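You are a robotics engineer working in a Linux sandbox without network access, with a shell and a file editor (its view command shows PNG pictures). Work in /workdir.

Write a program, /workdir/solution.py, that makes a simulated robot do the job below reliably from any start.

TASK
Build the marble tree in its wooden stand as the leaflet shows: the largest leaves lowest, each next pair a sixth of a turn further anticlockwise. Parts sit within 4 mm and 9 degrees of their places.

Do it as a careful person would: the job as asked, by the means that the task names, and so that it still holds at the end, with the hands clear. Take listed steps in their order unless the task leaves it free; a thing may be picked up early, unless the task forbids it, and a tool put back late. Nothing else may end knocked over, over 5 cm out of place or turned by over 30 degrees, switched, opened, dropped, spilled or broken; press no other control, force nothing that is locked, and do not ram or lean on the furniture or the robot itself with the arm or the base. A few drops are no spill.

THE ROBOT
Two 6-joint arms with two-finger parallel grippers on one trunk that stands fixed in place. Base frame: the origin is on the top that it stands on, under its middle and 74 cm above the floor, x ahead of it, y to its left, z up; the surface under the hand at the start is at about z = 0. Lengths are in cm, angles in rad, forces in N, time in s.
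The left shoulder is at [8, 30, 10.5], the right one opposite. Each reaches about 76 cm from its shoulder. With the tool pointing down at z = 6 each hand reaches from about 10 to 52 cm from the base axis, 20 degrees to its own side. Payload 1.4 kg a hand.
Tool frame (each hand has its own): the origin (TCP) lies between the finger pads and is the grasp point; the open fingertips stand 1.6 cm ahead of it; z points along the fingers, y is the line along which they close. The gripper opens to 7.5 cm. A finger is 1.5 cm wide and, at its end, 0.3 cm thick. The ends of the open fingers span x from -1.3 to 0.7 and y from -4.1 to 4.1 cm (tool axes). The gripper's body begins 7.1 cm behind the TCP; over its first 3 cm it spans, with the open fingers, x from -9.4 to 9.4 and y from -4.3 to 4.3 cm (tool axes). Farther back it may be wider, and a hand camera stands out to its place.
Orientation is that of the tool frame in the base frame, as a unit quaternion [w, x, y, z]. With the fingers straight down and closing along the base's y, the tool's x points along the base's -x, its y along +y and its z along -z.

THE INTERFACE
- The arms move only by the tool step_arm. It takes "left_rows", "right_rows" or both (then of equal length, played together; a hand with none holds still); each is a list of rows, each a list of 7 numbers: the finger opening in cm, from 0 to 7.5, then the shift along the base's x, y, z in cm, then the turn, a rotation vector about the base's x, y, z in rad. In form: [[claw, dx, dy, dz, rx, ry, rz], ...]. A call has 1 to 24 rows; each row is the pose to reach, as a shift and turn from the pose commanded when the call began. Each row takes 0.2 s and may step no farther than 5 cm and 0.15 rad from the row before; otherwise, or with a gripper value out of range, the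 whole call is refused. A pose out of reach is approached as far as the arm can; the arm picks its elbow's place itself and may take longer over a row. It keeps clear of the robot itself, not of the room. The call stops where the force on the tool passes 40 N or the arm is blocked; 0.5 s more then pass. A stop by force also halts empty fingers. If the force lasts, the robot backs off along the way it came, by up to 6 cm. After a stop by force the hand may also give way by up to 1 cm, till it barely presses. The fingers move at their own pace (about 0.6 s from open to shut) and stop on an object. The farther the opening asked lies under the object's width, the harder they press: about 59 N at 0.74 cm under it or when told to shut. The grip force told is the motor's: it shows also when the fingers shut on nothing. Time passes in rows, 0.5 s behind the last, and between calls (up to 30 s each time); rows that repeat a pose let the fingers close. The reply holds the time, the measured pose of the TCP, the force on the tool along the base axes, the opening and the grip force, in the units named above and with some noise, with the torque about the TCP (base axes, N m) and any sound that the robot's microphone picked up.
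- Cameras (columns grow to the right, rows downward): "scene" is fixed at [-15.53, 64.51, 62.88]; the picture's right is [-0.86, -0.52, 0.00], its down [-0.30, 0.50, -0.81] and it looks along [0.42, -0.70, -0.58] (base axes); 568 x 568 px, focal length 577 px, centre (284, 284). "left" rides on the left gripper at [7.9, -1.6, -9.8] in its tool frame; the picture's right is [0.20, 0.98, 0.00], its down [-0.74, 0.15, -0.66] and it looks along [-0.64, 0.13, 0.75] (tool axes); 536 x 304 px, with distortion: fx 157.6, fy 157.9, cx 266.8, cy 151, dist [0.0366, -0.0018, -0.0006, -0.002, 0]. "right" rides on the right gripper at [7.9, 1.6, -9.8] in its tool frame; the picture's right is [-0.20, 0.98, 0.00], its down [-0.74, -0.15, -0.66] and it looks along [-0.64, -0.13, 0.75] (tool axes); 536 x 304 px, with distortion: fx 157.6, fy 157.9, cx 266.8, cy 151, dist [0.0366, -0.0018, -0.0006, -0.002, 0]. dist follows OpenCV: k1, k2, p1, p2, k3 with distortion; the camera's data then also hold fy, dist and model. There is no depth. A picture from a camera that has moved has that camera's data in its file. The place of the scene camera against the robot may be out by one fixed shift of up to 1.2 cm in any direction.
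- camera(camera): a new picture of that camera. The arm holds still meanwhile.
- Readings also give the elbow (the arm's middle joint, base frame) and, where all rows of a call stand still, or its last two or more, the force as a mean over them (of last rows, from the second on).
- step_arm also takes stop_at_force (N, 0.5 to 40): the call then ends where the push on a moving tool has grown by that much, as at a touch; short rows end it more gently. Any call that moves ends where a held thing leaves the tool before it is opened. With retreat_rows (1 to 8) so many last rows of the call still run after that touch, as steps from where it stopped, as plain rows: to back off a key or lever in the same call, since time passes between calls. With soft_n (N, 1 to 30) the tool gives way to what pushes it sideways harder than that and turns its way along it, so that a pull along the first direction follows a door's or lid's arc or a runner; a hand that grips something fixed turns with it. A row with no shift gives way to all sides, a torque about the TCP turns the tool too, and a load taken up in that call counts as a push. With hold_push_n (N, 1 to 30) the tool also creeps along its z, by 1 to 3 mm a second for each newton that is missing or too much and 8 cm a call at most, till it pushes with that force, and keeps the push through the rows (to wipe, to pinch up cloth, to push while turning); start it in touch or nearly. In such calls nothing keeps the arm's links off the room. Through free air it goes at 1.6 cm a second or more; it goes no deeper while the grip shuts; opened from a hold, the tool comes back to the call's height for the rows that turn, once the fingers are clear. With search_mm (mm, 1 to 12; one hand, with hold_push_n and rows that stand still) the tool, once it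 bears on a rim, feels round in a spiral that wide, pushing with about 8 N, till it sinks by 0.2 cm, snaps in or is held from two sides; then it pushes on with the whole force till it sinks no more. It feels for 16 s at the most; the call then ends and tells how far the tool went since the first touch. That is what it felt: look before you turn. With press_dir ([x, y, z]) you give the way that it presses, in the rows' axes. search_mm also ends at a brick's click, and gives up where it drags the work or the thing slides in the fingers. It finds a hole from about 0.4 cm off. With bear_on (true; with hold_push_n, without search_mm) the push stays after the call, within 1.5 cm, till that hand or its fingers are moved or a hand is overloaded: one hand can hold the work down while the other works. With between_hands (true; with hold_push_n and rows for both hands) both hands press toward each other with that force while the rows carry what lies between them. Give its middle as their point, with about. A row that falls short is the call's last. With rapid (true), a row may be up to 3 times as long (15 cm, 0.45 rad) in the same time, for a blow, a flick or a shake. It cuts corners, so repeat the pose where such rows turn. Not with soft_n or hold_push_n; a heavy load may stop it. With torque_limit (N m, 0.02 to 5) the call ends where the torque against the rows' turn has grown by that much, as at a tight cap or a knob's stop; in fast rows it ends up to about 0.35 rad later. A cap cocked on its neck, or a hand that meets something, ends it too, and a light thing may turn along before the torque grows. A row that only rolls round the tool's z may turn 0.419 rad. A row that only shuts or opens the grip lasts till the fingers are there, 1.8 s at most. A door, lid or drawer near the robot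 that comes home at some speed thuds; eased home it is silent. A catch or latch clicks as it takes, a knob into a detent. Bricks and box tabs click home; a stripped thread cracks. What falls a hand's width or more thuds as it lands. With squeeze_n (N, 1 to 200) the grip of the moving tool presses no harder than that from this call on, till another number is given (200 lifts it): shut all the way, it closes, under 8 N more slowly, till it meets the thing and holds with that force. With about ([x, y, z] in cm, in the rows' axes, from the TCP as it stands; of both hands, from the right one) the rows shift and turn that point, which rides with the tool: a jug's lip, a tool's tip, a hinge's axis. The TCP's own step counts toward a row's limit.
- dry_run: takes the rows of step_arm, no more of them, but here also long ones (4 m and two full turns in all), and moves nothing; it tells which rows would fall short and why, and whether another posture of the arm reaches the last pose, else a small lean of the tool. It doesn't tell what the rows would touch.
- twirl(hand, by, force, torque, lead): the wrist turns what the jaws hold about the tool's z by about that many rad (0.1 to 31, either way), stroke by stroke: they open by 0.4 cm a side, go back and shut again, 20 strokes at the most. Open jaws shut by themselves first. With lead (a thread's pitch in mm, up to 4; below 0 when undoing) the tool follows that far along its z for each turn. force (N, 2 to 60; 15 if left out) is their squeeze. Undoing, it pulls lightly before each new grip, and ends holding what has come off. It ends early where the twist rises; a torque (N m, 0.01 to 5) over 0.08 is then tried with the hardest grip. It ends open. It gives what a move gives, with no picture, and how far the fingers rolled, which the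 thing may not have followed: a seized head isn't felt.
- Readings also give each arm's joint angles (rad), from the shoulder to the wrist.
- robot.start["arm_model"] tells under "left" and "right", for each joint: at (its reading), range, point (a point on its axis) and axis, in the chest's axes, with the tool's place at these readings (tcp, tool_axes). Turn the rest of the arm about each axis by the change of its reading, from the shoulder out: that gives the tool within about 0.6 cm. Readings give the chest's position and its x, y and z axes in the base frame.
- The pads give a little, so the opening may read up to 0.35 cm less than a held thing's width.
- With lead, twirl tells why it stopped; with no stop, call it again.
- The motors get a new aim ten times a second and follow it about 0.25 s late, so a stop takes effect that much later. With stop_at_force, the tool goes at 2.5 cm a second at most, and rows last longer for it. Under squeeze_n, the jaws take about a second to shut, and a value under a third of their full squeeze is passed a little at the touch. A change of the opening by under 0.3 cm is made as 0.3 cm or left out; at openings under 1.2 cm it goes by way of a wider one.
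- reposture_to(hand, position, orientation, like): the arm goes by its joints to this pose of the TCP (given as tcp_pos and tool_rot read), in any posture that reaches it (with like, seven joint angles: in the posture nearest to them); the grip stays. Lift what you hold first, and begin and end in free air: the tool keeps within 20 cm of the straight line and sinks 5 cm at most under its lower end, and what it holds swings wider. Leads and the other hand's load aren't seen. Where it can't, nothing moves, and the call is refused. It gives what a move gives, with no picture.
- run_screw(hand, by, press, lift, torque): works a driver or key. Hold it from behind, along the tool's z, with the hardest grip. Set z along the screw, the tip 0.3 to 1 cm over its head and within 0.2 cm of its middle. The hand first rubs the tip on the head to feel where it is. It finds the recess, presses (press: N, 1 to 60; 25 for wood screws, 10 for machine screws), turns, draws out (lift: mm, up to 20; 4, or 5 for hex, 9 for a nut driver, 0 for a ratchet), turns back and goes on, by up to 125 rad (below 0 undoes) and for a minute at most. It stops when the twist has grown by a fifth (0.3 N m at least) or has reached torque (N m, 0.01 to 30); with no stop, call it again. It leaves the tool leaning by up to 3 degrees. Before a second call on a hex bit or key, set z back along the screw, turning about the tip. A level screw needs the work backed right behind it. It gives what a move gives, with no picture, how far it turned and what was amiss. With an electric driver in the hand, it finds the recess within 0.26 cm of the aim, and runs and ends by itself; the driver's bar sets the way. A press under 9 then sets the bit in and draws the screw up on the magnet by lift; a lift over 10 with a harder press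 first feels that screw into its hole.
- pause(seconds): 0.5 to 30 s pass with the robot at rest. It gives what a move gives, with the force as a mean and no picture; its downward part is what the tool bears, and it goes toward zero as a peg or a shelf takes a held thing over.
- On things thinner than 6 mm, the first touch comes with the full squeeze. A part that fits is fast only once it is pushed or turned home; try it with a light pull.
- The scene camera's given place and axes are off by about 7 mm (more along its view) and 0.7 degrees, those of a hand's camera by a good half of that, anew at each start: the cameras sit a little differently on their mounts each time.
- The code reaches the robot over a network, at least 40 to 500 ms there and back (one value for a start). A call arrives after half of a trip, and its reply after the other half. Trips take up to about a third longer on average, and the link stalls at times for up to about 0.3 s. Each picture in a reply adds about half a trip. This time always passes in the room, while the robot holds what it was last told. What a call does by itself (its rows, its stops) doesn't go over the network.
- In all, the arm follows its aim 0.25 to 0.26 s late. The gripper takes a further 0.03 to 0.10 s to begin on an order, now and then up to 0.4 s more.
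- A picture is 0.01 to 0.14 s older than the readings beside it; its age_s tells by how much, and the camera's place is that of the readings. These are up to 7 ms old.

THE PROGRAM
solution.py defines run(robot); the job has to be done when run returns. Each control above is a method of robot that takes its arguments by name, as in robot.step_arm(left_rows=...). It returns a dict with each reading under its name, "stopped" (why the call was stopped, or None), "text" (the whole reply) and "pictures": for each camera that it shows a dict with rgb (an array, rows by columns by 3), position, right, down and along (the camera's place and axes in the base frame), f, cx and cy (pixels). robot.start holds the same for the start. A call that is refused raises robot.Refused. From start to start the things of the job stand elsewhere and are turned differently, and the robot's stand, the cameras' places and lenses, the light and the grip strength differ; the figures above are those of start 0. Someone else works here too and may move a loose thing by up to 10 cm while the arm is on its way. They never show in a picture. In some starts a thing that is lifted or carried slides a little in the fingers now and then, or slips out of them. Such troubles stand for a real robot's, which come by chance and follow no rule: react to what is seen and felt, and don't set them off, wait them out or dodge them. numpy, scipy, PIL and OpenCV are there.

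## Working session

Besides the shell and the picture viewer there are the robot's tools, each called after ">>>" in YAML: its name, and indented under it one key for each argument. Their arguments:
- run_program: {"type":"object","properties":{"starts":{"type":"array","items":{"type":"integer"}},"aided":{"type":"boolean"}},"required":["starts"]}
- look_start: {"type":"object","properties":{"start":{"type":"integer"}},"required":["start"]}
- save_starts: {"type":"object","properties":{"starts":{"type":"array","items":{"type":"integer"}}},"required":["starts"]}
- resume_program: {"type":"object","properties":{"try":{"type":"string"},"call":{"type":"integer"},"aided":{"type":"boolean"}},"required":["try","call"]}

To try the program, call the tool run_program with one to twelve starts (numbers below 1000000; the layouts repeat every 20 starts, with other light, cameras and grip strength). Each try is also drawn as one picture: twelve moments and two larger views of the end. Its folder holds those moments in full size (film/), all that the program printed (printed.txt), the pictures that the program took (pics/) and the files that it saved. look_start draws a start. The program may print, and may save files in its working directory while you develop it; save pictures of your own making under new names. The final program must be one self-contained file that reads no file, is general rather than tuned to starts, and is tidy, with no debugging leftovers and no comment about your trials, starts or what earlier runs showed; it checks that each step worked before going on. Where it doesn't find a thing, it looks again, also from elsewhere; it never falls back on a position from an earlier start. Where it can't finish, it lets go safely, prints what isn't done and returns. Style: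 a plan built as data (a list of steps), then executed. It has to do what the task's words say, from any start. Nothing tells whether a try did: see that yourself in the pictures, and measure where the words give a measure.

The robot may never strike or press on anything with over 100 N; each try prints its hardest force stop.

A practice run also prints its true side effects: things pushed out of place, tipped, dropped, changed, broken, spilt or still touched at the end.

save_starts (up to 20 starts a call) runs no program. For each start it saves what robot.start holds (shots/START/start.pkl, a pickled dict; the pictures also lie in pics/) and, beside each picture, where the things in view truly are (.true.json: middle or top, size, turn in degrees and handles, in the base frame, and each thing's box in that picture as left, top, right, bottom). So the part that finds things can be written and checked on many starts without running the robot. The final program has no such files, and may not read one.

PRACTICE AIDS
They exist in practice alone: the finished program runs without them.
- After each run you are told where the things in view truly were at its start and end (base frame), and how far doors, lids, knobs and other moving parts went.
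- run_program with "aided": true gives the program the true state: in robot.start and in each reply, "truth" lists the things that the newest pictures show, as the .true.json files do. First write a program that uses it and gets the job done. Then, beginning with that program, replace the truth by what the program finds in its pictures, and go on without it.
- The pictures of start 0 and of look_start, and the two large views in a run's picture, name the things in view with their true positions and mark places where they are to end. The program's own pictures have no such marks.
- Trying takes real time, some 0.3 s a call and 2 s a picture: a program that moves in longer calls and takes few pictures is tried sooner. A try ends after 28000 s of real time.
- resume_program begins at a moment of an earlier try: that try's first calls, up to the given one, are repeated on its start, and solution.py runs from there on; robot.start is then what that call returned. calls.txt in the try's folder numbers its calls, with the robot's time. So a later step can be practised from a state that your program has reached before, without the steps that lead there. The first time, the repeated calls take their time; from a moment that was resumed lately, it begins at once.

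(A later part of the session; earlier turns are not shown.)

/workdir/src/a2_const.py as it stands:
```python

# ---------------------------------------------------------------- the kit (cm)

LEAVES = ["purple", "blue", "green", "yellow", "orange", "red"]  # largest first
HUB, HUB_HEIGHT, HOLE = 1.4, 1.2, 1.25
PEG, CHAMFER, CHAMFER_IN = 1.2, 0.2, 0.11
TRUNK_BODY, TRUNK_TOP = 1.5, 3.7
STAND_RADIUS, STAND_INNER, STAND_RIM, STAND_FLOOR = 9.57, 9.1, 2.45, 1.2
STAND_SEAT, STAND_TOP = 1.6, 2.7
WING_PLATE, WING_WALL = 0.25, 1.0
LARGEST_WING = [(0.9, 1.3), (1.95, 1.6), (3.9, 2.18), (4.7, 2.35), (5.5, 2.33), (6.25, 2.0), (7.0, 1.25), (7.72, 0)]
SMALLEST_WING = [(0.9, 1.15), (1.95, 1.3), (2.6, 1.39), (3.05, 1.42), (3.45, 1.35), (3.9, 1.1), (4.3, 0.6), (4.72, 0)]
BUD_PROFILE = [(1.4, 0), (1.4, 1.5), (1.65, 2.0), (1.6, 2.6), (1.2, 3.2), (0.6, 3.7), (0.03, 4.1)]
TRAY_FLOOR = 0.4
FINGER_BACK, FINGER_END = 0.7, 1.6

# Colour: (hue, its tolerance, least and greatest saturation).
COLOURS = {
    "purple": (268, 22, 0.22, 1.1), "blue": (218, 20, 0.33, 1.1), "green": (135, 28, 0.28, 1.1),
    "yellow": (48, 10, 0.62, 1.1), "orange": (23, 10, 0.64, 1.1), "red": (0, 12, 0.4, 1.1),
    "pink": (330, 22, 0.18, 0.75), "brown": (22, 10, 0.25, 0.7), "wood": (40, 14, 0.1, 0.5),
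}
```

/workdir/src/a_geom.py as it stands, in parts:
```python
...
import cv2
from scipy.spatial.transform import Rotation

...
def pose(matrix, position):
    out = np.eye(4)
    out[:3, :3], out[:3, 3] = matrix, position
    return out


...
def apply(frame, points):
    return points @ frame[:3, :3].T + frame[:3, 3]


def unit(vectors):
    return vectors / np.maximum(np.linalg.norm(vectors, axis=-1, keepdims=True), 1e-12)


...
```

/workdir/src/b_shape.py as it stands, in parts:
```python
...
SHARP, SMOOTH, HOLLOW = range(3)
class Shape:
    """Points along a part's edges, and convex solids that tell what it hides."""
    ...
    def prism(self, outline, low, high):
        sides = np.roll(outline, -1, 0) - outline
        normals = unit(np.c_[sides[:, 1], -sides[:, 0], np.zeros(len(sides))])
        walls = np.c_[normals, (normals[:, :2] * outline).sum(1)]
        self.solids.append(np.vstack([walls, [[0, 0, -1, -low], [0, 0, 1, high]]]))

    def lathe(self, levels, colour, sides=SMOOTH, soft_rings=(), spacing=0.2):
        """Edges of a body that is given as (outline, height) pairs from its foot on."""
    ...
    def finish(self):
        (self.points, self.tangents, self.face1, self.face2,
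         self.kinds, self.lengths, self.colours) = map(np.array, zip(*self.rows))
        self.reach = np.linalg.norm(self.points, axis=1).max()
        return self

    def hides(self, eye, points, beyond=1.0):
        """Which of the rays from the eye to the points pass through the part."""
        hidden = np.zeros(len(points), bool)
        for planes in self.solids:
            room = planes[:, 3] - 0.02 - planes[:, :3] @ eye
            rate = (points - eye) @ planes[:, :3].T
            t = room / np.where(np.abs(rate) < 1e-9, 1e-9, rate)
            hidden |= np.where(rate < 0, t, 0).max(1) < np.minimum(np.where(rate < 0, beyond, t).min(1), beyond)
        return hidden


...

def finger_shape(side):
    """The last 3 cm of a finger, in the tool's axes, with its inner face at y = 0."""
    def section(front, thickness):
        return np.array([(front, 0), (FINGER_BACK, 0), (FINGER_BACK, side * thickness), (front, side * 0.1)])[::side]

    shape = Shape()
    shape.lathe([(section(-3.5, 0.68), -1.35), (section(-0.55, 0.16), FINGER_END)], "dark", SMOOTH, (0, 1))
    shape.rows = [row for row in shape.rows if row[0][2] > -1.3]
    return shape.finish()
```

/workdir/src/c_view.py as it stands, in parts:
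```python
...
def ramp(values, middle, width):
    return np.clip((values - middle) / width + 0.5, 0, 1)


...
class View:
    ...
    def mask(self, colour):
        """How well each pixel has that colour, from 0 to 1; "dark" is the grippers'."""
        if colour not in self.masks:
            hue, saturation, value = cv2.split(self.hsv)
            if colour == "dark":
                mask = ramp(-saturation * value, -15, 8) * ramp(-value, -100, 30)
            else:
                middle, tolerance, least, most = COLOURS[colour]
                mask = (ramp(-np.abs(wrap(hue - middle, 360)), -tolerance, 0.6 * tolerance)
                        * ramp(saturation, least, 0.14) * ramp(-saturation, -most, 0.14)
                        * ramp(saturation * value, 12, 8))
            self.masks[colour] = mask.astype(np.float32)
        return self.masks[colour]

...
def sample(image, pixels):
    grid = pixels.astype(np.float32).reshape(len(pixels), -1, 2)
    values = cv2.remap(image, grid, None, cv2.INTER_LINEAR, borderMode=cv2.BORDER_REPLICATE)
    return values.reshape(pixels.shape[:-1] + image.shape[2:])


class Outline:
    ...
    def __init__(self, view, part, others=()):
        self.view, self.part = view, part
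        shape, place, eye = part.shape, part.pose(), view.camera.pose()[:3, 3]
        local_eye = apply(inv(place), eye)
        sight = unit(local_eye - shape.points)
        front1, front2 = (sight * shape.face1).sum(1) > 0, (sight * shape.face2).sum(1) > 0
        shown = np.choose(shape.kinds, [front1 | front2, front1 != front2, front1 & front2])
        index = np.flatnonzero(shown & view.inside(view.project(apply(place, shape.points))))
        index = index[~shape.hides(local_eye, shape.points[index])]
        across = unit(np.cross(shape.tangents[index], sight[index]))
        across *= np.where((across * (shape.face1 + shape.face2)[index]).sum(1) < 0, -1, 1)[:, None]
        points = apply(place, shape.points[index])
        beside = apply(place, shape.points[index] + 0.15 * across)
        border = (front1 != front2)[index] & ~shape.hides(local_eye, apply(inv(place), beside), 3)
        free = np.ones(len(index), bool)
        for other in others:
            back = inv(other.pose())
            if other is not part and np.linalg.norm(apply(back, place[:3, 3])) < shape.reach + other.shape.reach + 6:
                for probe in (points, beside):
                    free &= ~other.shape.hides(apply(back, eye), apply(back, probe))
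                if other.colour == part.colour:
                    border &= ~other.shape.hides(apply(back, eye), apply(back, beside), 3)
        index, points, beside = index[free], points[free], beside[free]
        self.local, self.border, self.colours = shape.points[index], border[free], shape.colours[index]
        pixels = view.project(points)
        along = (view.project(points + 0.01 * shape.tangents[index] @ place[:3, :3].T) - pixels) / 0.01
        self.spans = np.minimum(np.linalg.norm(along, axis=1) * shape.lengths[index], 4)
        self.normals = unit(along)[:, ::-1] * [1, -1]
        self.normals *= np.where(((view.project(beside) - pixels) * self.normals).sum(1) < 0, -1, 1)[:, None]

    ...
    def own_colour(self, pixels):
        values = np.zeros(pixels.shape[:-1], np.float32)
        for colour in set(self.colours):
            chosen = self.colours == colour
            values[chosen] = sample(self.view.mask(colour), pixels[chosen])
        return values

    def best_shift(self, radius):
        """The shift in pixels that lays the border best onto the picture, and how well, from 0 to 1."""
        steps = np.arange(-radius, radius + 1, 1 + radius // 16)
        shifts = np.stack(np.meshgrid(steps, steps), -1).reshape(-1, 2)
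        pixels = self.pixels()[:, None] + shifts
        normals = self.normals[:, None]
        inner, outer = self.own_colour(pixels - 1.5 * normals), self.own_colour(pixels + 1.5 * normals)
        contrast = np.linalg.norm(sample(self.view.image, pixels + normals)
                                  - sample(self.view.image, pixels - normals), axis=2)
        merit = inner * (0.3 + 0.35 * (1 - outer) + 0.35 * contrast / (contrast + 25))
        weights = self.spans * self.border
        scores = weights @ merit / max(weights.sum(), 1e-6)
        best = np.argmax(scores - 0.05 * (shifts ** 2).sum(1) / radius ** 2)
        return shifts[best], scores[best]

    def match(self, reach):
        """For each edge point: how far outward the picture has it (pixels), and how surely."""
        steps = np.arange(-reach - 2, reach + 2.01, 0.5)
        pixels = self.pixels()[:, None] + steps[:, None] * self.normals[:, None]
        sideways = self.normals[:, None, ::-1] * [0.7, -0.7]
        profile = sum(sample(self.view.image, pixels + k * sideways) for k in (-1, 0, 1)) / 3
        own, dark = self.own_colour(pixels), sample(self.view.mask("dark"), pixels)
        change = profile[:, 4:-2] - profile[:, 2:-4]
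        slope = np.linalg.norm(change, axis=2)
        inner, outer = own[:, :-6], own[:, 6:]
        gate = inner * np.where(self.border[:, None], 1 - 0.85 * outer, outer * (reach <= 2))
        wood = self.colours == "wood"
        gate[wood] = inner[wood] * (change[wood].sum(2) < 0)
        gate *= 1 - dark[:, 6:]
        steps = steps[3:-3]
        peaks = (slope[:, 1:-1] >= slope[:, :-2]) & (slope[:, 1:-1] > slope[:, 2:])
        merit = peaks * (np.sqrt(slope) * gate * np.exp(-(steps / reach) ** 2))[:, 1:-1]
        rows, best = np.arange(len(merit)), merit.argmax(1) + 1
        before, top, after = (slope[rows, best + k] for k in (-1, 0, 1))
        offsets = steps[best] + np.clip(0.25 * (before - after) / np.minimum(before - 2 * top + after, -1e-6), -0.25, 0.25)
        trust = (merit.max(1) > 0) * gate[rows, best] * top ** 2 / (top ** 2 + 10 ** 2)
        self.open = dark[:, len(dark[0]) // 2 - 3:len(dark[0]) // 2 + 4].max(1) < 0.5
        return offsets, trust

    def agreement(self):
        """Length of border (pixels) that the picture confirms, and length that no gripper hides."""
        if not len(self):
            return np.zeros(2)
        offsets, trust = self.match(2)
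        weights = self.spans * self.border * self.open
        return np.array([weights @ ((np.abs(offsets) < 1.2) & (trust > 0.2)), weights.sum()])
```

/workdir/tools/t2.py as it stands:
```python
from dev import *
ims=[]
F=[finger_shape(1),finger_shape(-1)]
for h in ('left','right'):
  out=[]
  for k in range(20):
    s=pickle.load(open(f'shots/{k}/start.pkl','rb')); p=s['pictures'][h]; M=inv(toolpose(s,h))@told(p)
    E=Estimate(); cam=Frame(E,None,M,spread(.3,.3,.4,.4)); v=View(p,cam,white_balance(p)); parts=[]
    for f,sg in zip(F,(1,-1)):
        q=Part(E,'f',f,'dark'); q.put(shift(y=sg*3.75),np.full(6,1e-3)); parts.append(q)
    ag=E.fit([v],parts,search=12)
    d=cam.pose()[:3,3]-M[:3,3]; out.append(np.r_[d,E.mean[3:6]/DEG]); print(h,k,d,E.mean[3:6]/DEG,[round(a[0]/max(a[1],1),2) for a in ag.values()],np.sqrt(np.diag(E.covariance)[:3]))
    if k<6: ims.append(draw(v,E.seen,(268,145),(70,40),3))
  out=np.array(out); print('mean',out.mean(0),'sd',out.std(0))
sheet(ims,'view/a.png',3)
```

View /workdir/view/a.png

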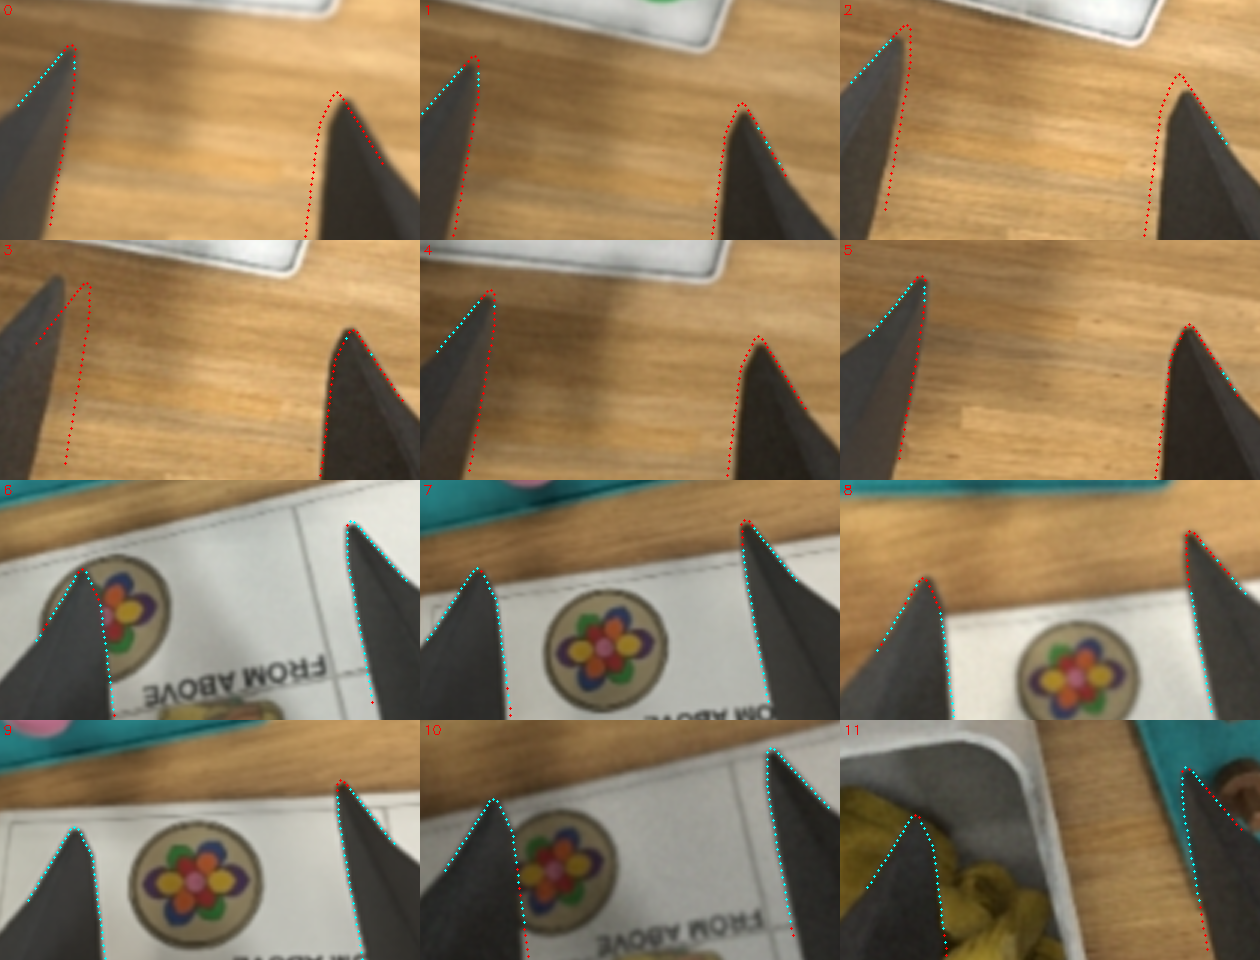

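```bash
cd /workdir; python - <<'E'
s=open('src/b_shape.py').read()
a=s.index('def finger_shape')
s=s[:a]+'''def finger_shape(side):
    """A finger in the tool's axes, with its inner face at y = 0. Only its last 3 cm have edges."""
    levels = [(np.array([(front, 0), (FINGER_BACK, 0), (FINGER_BACK, side * thick), (front, side * rib)])[::side], z)
              for z, front, thick, rib in FINGER_SECTIONS]
    shape = Shape()
    shape.lathe(levels[-2:], "dark", SMOOTH, (0, 1))
    shape.rows = [row for row in shape.rows if row[0][2] > levels[-2][1]]
    for pair in zip(levels, levels[1:]):
        planes = ConvexHull(np.vstack([np.c_[outline, np.full(4, z)] for outline, z in pair])).equations
        shape.solids.append(np.unique(planes.round(6), axis=0) * [1, 1, 1, -1])
    shape.prism(np.array([(-10, -4.5), (0.7, -4.5), (0.7, 3), (-10, 3)])[::side] * [1, side], -8.5, -5.3)
    return shape.finish()
'''
s=s.replace('''    def hides(self, eye, points, beyond=1.0):
        """Which of the rays from the eye to the points pass through the part."""''','''    def hides(self, eye, points, beyond=1.0, swell=-0.02):
        """Which of the rays from the eye to the points pass through the part."""''').replace("planes[:, 3] - 0.02 - planes","planes[:, 3] + swell - planes")
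open('src/b_shape.py','w').write(s)
s=open('src/a2_const.py').read()
s=s.replace("FINGER_BACK, FINGER_END = 0.7, 1.6\n","FINGER_BACK, FINGER_END = 0.7, 1.6\nFINGER_SECTIONS = [(-5.3, -9.6, 2.5, 2.0), (-3.2, -5.4, 1.5, 0.8), (-1.35, -3.5, 0.68, 0.1), (1.6, -0.55, 0.16, 0.1)]\n")
open('src/a2_const.py','w').write(s)
s=open('src/a_geom.py').read()
s=s.replace("from scipy.spatial.transform","from scipy.spatial import ConvexHull, cKDTree\nfrom scipy.spatial.transform")
open('src/a_geom.py','w').write(s)
s=open('src/c_view.py').read()
s=s.replace("mask = ramp(-saturation * value, -15, 8) * ramp(-value, -100, 30)","mask = ramp(-saturation * value, -40, 20) * ramp(-value, -105, 30)")
s=s.replace('''            if other is not part and np.linalg.norm(apply(back, place[:3, 3])) < shape.reach + other.shape.reach + 6:
                for probe in (points, beside):
                    free &= ~other.shape.hides(apply(back, eye), apply(back, probe))
''','''            if other is not part and len(points) and other.may_hide(eye, place[:3, 3], shape.reach):
                swell = 0.12 if other.colour == "dark" != part.colour else -0.02
                for probe in (points, beside):
                    free &= ~other.shape.hides(apply(back, eye), apply(back, probe), swell=swell)
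''')
s=s.replace('''        own, dark = self.own_colour(pixels), sample(self.view.mask("dark"), pixels)
''','''        own = self.own_colour(pixels)
''').replace("        gate *= 1 - dark[:, 6:]\n","").replace("        self.open = dark[:, len(dark[0]) // 2 - 3:len(dark[0]) // 2 + 4].max(1) < 0.5\n","").replace(" * self.border * self.open"," * self.border").replace("and length that no gripper hides","and length that it should show")
open('src/c_view.py','w').write(s)
s=open('src/d_filter.py').read()
s+='''
    def may_hide(self, eye, middle, radius):
        """Whether the part comes near the line of sight to a ball."""
        sight, own = unit(middle - eye), self.pose()[:3, 3] - eye
        reach = 11 if self.colour == "dark" else self.shape.reach
        return np.linalg.norm(own - max(own @ sight, 0) * sight) < radius + reach
'''
open('src/d_filter.py','w').write(s)
E
sed -i 's/\[round(a\[0\]\/max(a\[1\],1),2) for a in ag.values()\]/np.array([a[0]\/max(a[1],1) for a in ag.values()])/; s/if k<6: ims/if k in (0,3,4,5,13,18): ims/' tools/t2.py; python tools/t2.py
```

```text
left 0 [-0.33 -0.01  0.49] [ 0.19 -0.17 -0.11] [0.8  0.97] [0.09 0.09 0.06]
left 1 [0.26 0.44 0.53] [ 0.35  0.12 -0.13] [0.87 0.95] [0.09 0.09 0.05]
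left 2 [-0.65  0.23  0.72] [ 0.17 -0.01 -0.14] [0.88 0.92] [0.09 0.08 0.05]
left 3 [-0.84  0.3   0.71] [ 0.1  -0.05 -0.24] [0.73 0.88] [0.09 0.08 0.05]
left 4 [0.04 0.1  0.44] [ 0.24 -0.03 -0.03] [0.87 0.98] [0.09 0.09 0.06]
left 5 [-0.26 -0.1  -0.11] [ 0.07 -0.15 -0.09] [0.87 1.  ] [0.09 0.09 0.06]
left 6 [-0.36  0.16  0.56] [ 0.14 -0.03 -0.04] [0.81 0.95] [0.09 0.09 0.06]
left 7 [-0.06 -0.24  0.52] [ 0.28 -0.24 -0.14] [0.83 0.93] [0.09 0.09 0.05]
left 8 [ 0.1  -0.06  0.18] [ 0.2  -0.11 -0.03] [0.9 1. ] [0.09 0.09 0.06]
left 9 [0.46 0.4  0.3 ] [ 0.35  0.12 -0.14] [0.88 0.95] [0.09 0.09 0.06]
left 10 [-0.57  0.17  0.95] [ 0.25 -0.1  -0.21] [0.85 0.87] [0.09 0.08 0.05]
left 11 [ 0.23 -0.06 -0.09] [ 0.19 -0.09 -0.08] [0.9 1. ] [0.09 0.09 0.06]
left 12 [ 0.46 -0.06 -0.21] [ 0.21 -0.05 -0.04] [0.95 1.  ] [0.09 0.09 0.06]
left 13 [0.13 0.37 0.57] [ 0.34  0.06 -0.23] [0.87 0.93] [0.09 0.09 0.05]
left 14 [-0.25 -0.06  0.72] [ 0.22 -0.05  0.04] [0.83 0.94] [0.09 0.08 0.05]
left 15 [ 0.62  0.56 -0.01] [ 0.3   0.22 -0.14] [0.9  0.97] [0.09 0.09 0.06]
left 16 [0.05 0.29 0.66] [ 0.33  0.03 -0.14] [0.85 0.93] [0.09 0.09 0.06]
left 17 [ 0.27  0.37 -0.24] [ 0.12  0.15 -0.02] [0.95 0.97] [0.09 0.09 0.06]
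left 18 [ 0.24 -0.14  0.22] [ 0.24 -0.12 -0.05] [0.84 0.76] [0.09 0.1  0.08]
left 19 [-0.84  0.6   0.54] [ 0.03  0.08 -0.25] [0.83 0.95] [0.09 0.08 0.05]
mean [-0.06  0.16  0.37  0.22 -0.02 -0.11] sd [0.42 0.24 0.34 0.09 0.12 0.08]
right 0 [-0.08 -0.4  -0.11] [ 0.1  -0.13  0.11] [0.93 0.72] [0.09 0.09 0.06]
right 1 [-0.3   0.41 -0.06] [0.11 0.31 0.17] [0.98 0.83] [0.09 0.09 0.06]
right 2 [ 0.15 -0.14 -0.06] [ 0.18 -0.05  0.09] [0.96 0.79] [0.09 0.09 0.06]
right 3 [0.18 0.02 0.16] [0.24 0.04 0.06] [0.98 0.92] [0.09 0.09 0.05]
right 4 [-0.51 -0.17  0.09] [-0.05 -0.07  0.04] [0.95 0.49] [0.09 0.09 0.06]
right 5 [-0.22 -0.11  0.17] [ 0.07 -0.02  0.13] [0.69 0.74] [0.09 0.1  0.06]
right 6 [ 0.21 -0.1  -0.39] [ 0.1  -0.04  0.08] [0.98 0.95] [0.09 0.09 0.06]
right 7 [-0.58 -0.06  0.23] [0.06 0.07 0.15] [0.95 0.83] [0.09 0.08 0.05]
right 8 [ 0.7  -0.25 -0.35] [ 0.22 -0.15  0.1 ] [0.98 0.95] [0.1  0.1  0.06]
right 9 [ 0.02  0.5  -0.33] [0.1  0.33 0.07] [0.95 0.95] [0.09 0.09 0.06]
right 10 [-0.11  0.18  0.3 ] [ 0.15  0.11 -0.02] [0.88 0.9 ] [0.09 0.09 0.05]
right 11 [-0.45  0.4   0.91] [0.33 0.37 0.26] [0.95 0.8 ] [0.09 0.08 0.05]
right 12 [-0.12  0.29  0.29] [0.2  0.21 0.11] [0.94 0.9 ] [0.09 0.09 0.05]
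right 13 [-0.56  0.35  0.22] [0.06 0.25 0.08] [0.98 0.8 ] [0.09 0.09 0.05]
right 14 [-0.04  0.2  -0.02] [0.14 0.17 0.08] [0.8  0.87] [0.09 0.09 0.06]
right 15 [-0.71 -0.19  0.72] [0.17 0.08 0.26] [0.88 0.85] [0.09 0.08 0.05]
right 16 [ 0.37  0.49 -0.44] [0.11 0.19 0.12] [0.96 0.95] [0.1  0.1  0.07]
right 17 [ 0.16 -0.04  0.05] [ 0.2  -0.02  0.08] [0.92 0.83] [0.09 0.09 0.06]
right 18 [-0.67 -0.44  0.67] [ 0.1  -0.05  0.16] [0.81 0.87] [0.09 0.08 0.05]
right 19 [-0.25  0.21  0.5 ] [0.24 0.23 0.22] [0.8 0.8] [0.09 0.09 0.05]
mean [-0.14  0.06  0.13  0.14  0.09  0.12] sd [0.36 0.28 0.37 0.08 0.15 0.07]
```

```bash
cd /workdir && ls -la . src tools
```

```text
.:
total 76
drwxr-xr-x  9 agent agent  4096 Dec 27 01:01 .
drwxr-xr-x 22 root  root   4096 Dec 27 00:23 ..
drwxr-xr-x  2 agent agent  4096 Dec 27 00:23 pics
-rw-r--r--  1 agent agent 28778 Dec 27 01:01 res.pkl
drwxr-xr-x 13 agent agent  4096 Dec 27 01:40 runs
drwxr-xr-x 22 agent agent  4096 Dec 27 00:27 shots
-rw-r--r--  1 agent agent  3041 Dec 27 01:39 solution.py
drwxr-xr-x  2 agent agent  4096 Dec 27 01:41 src
drwxr-xr-x  3 agent agent  4096 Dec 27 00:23 start0
drwxr-xr-x  2 agent agent  4096 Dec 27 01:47 tools
drwxr-xr-x  2 agent agent  4096 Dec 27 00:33 view

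src:
total 48
drwxr-xr-x 2 agent agent 4096 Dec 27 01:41 .
drwxr-xr-x 9 agent agent 4096 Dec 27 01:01 ..
-rw-r--r-- 1 agent agent 1283 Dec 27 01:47 a2_const.py
-rw-r--r-- 1 agent agent 1490 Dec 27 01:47 a_geom.py
-rw-r--r-- 1 agent agent 5805 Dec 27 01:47 b_shape.py
-rw-r--r-- 1 agent agent 8617 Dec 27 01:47 c_view.py
-rw-r--r-- 1 agent agent 5521 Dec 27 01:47 d_filter.py
-rw-r--r-- 1 agent agent 3792 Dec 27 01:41 e_kin.py

tools:
total 96
drwxr-xr-x 2 agent agent 4096 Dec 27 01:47 .
drwxr-xr-x 9 agent agent 4096 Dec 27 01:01 ..
-rw-r--r-- 1 agent agent 1710 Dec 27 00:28 base.py
-rw-r--r-- 1 agent agent 2463 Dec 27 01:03 bot2.py
-rw-r--r-- 1 agent agent  775 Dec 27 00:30 cam.py
-rw-r--r-- 1 agent agent 1438 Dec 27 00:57 colstat.py
-rw-r--r-- 1 agent agent 1478 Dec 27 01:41 dev.py
-rw-r--r-- 1 agent agent 2050 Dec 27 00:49 e1.py
-rw-r--r-- 1 agent agent 2841 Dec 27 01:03 e2.py
-rw-r--r-- 1 agent agent 2544 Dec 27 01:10 e3.py
-rw-r--r-- 1 agent agent 3438 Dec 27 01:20 e4.py
-rw-r--r-- 1 agent agent  578 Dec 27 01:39 e5.py
-rw-r--r-- 1 agent agent 5486 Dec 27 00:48 fitshape.py
-rw-r--r-- 1 agent agent 4159 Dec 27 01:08 fitstand.py
-rw-r--r-- 1 agent agent 1289 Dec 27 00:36 kin.py
-rw-r--r-- 1 agent agent 2764 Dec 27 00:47 shapes0.py
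-rw-r--r-- 1 agent agent  805 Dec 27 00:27 sheet.py
-rw-r--r-- 1 agent agent 1213 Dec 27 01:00 t1.py
-rw-r--r-- 1 agent agent  826 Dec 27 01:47 t2.py
-rw-r--r-- 1 agent agent  646 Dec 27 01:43 v.py
-rw-r--r-- 1 agent agent 4823 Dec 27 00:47 vis0.py
```

```bash
cd /workdir && cat src/a_geom.py src/a2_const.py src/b_shape.py
```

```text
import numpy as np
import cv2
from scipy.spatial import ConvexHull, cKDTree
from scipy.spatial.transform import Rotation

DEG = np.pi / 180
UP = np.array([0.0, 0.0, 1.0])


# ---------------------------------------------------------------- geometry

def rot(vector):
    return cv2.Rodrigues(np.array(vector, float))[0]


def rotvec(matrix):
    return Rotation.from_matrix(matrix).as_rotvec()


def pose(matrix, position):
    out = np.eye(4)
    out[:3, :3], out[:3, 3] = matrix, position
    return out


def shift(x=0.0, y=0.0, z=0.0):
    return pose(np.eye(3), [x, y, z])


def upright(position, yaw):
    return pose(rot(UP * yaw), position)


def twisted(twist):
    return pose(rot(twist[3:]), twist[:3])


def inv(frame):
    return pose(frame[:3, :3].T, -frame[:3, :3].T @ frame[:3, 3])


def apply(frame, points):
    return points @ frame[:3, :3].T + frame[:3, 3]


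def unit(vectors):
    return vectors / np.maximum(np.linalg.norm(vectors, axis=-1, keepdims=True), 1e-12)


def wrap(angle, period=2 * np.pi):
    return (angle + period / 2) % period - period / 2


def yaw_of(frame):
    return np.arctan2(frame[1, 0] - frame[0, 1], frame[0, 0] + frame[1, 1])


def lean_of(frame):
    return np.arccos(np.clip(frame[2, 2], -1, 1))


def ring(radius, sides=32, phase=0.0):
    angles = phase + np.arange(sides) * 2 * np.pi / sides
    return radius * np.c_[np.cos(angles), np.sin(angles)]


def hexagon(across_flats):
    return ring(across_flats / np.sqrt(3), 6, np.pi / 6)


# ---------------------------------------------------------------- the kit (cm)

LEAVES = ["purple", "blue", "green", "yellow", "orange", "red"]  # largest first
HUB, HUB_HEIGHT, HOLE = 1.4, 1.2, 1.25
PEG, CHAMFER, CHAMFER_IN = 1.2, 0.2, 0.11
TRUNK_BODY, TRUNK_TOP = 1.5, 3.7
STAND_RADIUS, STAND_INNER, STAND_RIM, STAND_FLOOR = 9.57, 9.1, 2.45, 1.2
STAND_SEAT, STAND_TOP = 1.6, 2.7
WING_PLATE, WING_WALL = 0.25, 1.0
LARGEST_WING = [(0.9, 1.3), (1.95, 1.6), (3.9, 2.18), (4.7, 2.35), (5.5, 2.33), (6.25, 2.0), (7.0, 1.25), (7.72, 0)]
SMALLEST_WING = [(0.9, 1.15), (1.95, 1.3), (2.6, 1.39), (3.05, 1.42), (3.45, 1.35), (3.9, 1.1), (4.3, 0.6), (4.72, 0)]
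BUD_PROFILE = [(1.4, 0), (1.4, 1.5), (1.65, 2.0), (1.6, 2.6), (1.2, 3.2), (0.6, 3.7), (0.03, 4.1)]
TRAY_FLOOR = 0.4
FINGER_BACK, FINGER_END = 0.7, 1.6
FINGER_SECTIONS = [(-5.3, -9.6, 2.5, 2.0), (-3.2, -5.4, 1.5, 0.8), (-1.35, -3.5, 0.68, 0.1), (1.6, -0.55, 0.16, 0.1)]

# Colour: (hue, its tolerance, least and greatest saturation).
COLOURS = {
    "purple": (268, 22, 0.22, 1.1), "blue": (218, 20, 0.33, 1.1), "green": (135, 28, 0.28, 1.1),
    "yellow": (48, 10, 0.62, 1.1), "orange": (23, 10, 0.64, 1.1), "red": (0, 12, 0.4, 1.1),
    "pink": (330, 22, 0.18, 0.75), "brown": (22, 10, 0.25, 0.7), "wood": (40, 14, 0.1, 0.5),
}


# ---------------------------------------------------------------- the parts' shapes

SHARP, SMOOTH, HOLLOW = range(3)


class Shape:
    """Points along a part's edges, and convex solids that tell what it hides."""

    def __init__(self):
        self.rows, self.solids = [], []

    def edge(self, a, b, face1, face2, kind, colour, spacing=0.2):
        length = np.linalg.norm(b - a)
        count = max(1, round(length / spacing))
        for t in (np.arange(count) + 0.5) / count:
            self.rows.append((a + t * (b - a), unit(b - a), face1, face2, kind, length / count, colour))

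    def prism(self, outline, low, high):
        sides = np.roll(outline, -1, 0) - outline
        normals = unit(np.c_[sides[:, 1], -sides[:, 0], np.zeros(len(sides))])
        walls = np.c_[normals, (normals[:, :2] * outline).sum(1)]
        self.solids.append(np.vstack([walls, [[0, 0, -1, -low], [0, 0, 1, high]]]))

    def lathe(self, levels, colour, sides=SMOOTH, soft_rings=(), spacing=0.2):
        """Edges of a body that is given as (outline, height) pairs from its foot on."""
        rings = [np.c_[outline, np.full(len(outline), z)] for outline, z in levels]
        bands = [unit(np.cross(np.roll(a, -1, 0) - a, b - a)) for a, b in zip(rings, rings[1:])]
        count = len(rings[0])
        faces = [np.tile(-UP, (count, 1))] + bands + [np.tile(UP, (count, 1))]
        for i in range(count):
            for k, points in enumerate(rings):
                a, b = points[i], points[(i + 1) % count]
                convex = np.cross(faces[k][i], faces[k + 1][i]) @ (b - a) < 0
                kind = SMOOTH if k in soft_rings else SHARP if convex else HOLLOW
                self.edge(a, b, faces[k][i], faces[k + 1][i], kind, colour, spacing)
            for k, band in enumerate(bands):
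                if levels[k][1] != levels[k + 1][1]:
                    self.edge(rings[k][i], rings[k + 1][i], band[i - 1], band[i], sides, colour, spacing)

    def peg(self, low, high):
        self.lathe([(hexagon(PEG), low), (hexagon(PEG), high - CHAMFER), (hexagon(PEG - 2 * CHAMFER_IN), high)],
                   "brown", SHARP, soft_rings=(0,), spacing=0.15)
        self.prism(hexagon(PEG), low, high - CHAMFER)

    def finish(self):
        (self.points, self.tangents, self.face1, self.face2,
         self.kinds, self.lengths, self.colours) = map(np.array, zip(*self.rows))
        self.reach = np.linalg.norm(self.points, axis=1).max()
        return self

    def hides(self, eye, points, beyond=1.0, swell=-0.02):
        """Which of the rays from the eye to the points pass through the part."""
        hidden = np.zeros(len(points), bool)
        for planes in self.solids:
            room = planes[:, 3] + swell - planes[:, :3] @ eye
            rate = (points - eye) @ planes[:, :3].T
            t = room / np.where(np.abs(rate) < 1e-9, 1e-9, rate)
            hidden |= np.where(rate < 0, t, 0).max(1) < np.minimum(np.where(rate < 0, beyond, t).min(1), beyond)
        return hidden


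def stand_shape():
    shape = Shape()
    shape.lathe([(ring(STAND_RADIUS, 96), 0), (ring(STAND_RADIUS, 96), STAND_RIM),
                 (ring(STAND_INNER, 96), STAND_RIM), (ring(STAND_INNER, 96), STAND_FLOOR)], "wood",
                soft_rings=(3,), spacing=0.6)
    shape.peg(STAND_SEAT, STAND_TOP)
    return shape.finish()


def trunk_shape():
    shape = Shape()
    shape.lathe([(ring(HUB), 0), (ring(HUB), TRUNK_BODY)], "brown")
    shape.prism(ring(HUB), 0, TRUNK_BODY)
    shape.peg(TRUNK_BODY, TRUNK_TOP)
    return shape.finish()


def bud_shape():
    shape = Shape()
    shape.lathe([(ring(r), z) for r, z in BUD_PROFILE], "pink", soft_rings=range(1, len(BUD_PROFILE)))
    for (r0, z0), (r1, z1) in zip(BUD_PROFILE, BUD_PROFILE[1:]):
        shape.prism(ring(min(r0, r1)), z0, z1)
    return shape.finish()


def leaf_shape(colour):
    size = LEAVES.index(colour) / (len(LEAVES) - 1)
    x, y = ((1 - size) * np.array(LARGEST_WING) + size * np.array(SMALLEST_WING)).T
    shape = Shape()
    shape.lathe([(ring(HUB), 0), (ring(HUB), HUB_HEIGHT)], colour)
    shape.prism(ring(HUB), 0, HUB_HEIGHT)
    hole = np.c_[hexagon(HOLE), np.full(6, HUB_HEIGHT)]
    for a, b in zip(hole, np.roll(hole, -1, 0)):
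        shape.edge(a, b, UP, -unit((a + b) * [1, 1, 0]), SHARP, colour)
    for side in (1, -1):
        outline = side * np.vstack([np.c_[x, -y], np.c_[x, y][-2::-1]])
        shape.prism(outline, 0, WING_PLATE)
        for i, (a, b) in enumerate(zip(outline, outline[1:])):
            out = unit(np.array([b[1] - a[1], a[0] - b[0], 0]))
            walled = len(x) - 2 <= i < len(outline) - 2
            height = WING_WALL if walled else WING_PLATE
            if walled:
                shape.prism(np.array([a, b, b - 0.2 * out[:2], a - 0.2 * out[:2]]), 0, height)
            shape.edge(np.r_[a, height], np.r_[b, height], UP, out, SMOOTH, colour, 0.3)
            shape.edge(np.r_[a, 0], np.r_[b, 0], -UP, out, SMOOTH, colour, 0.3)
    return shape.finish()



def finger_shape(side):
    """A finger in the tool's axes, with its inner face at y = 0. Only its last 3 cm have edges."""
    levels = [(np.array([(front, 0), (FINGER_BACK, 0), (FINGER_BACK, side * thick), (front, side * rib)])[::side], z)
              for z, front, thick, rib in FINGER_SECTIONS]
    shape = Shape()
    shape.lathe(levels[-2:], "dark", SMOOTH, (0, 1))
    shape.rows = [row for row in shape.rows if row[0][2] > levels[-2][1]]
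    for pair in zip(levels, levels[1:]):
        planes = ConvexHull(np.vstack([np.c_[outline, np.full(4, z)] for outline, z in pair])).equations
        shape.solids.append(np.unique(planes.round(6), axis=0) * [1, 1, 1, -1])
    shape.prism(np.array([(-10, -4.5), (0.7, -4.5), (0.7, 3), (-10, 3)])[::side] * [1, side], -8.5, -5.3)
    return shape.finish()
```

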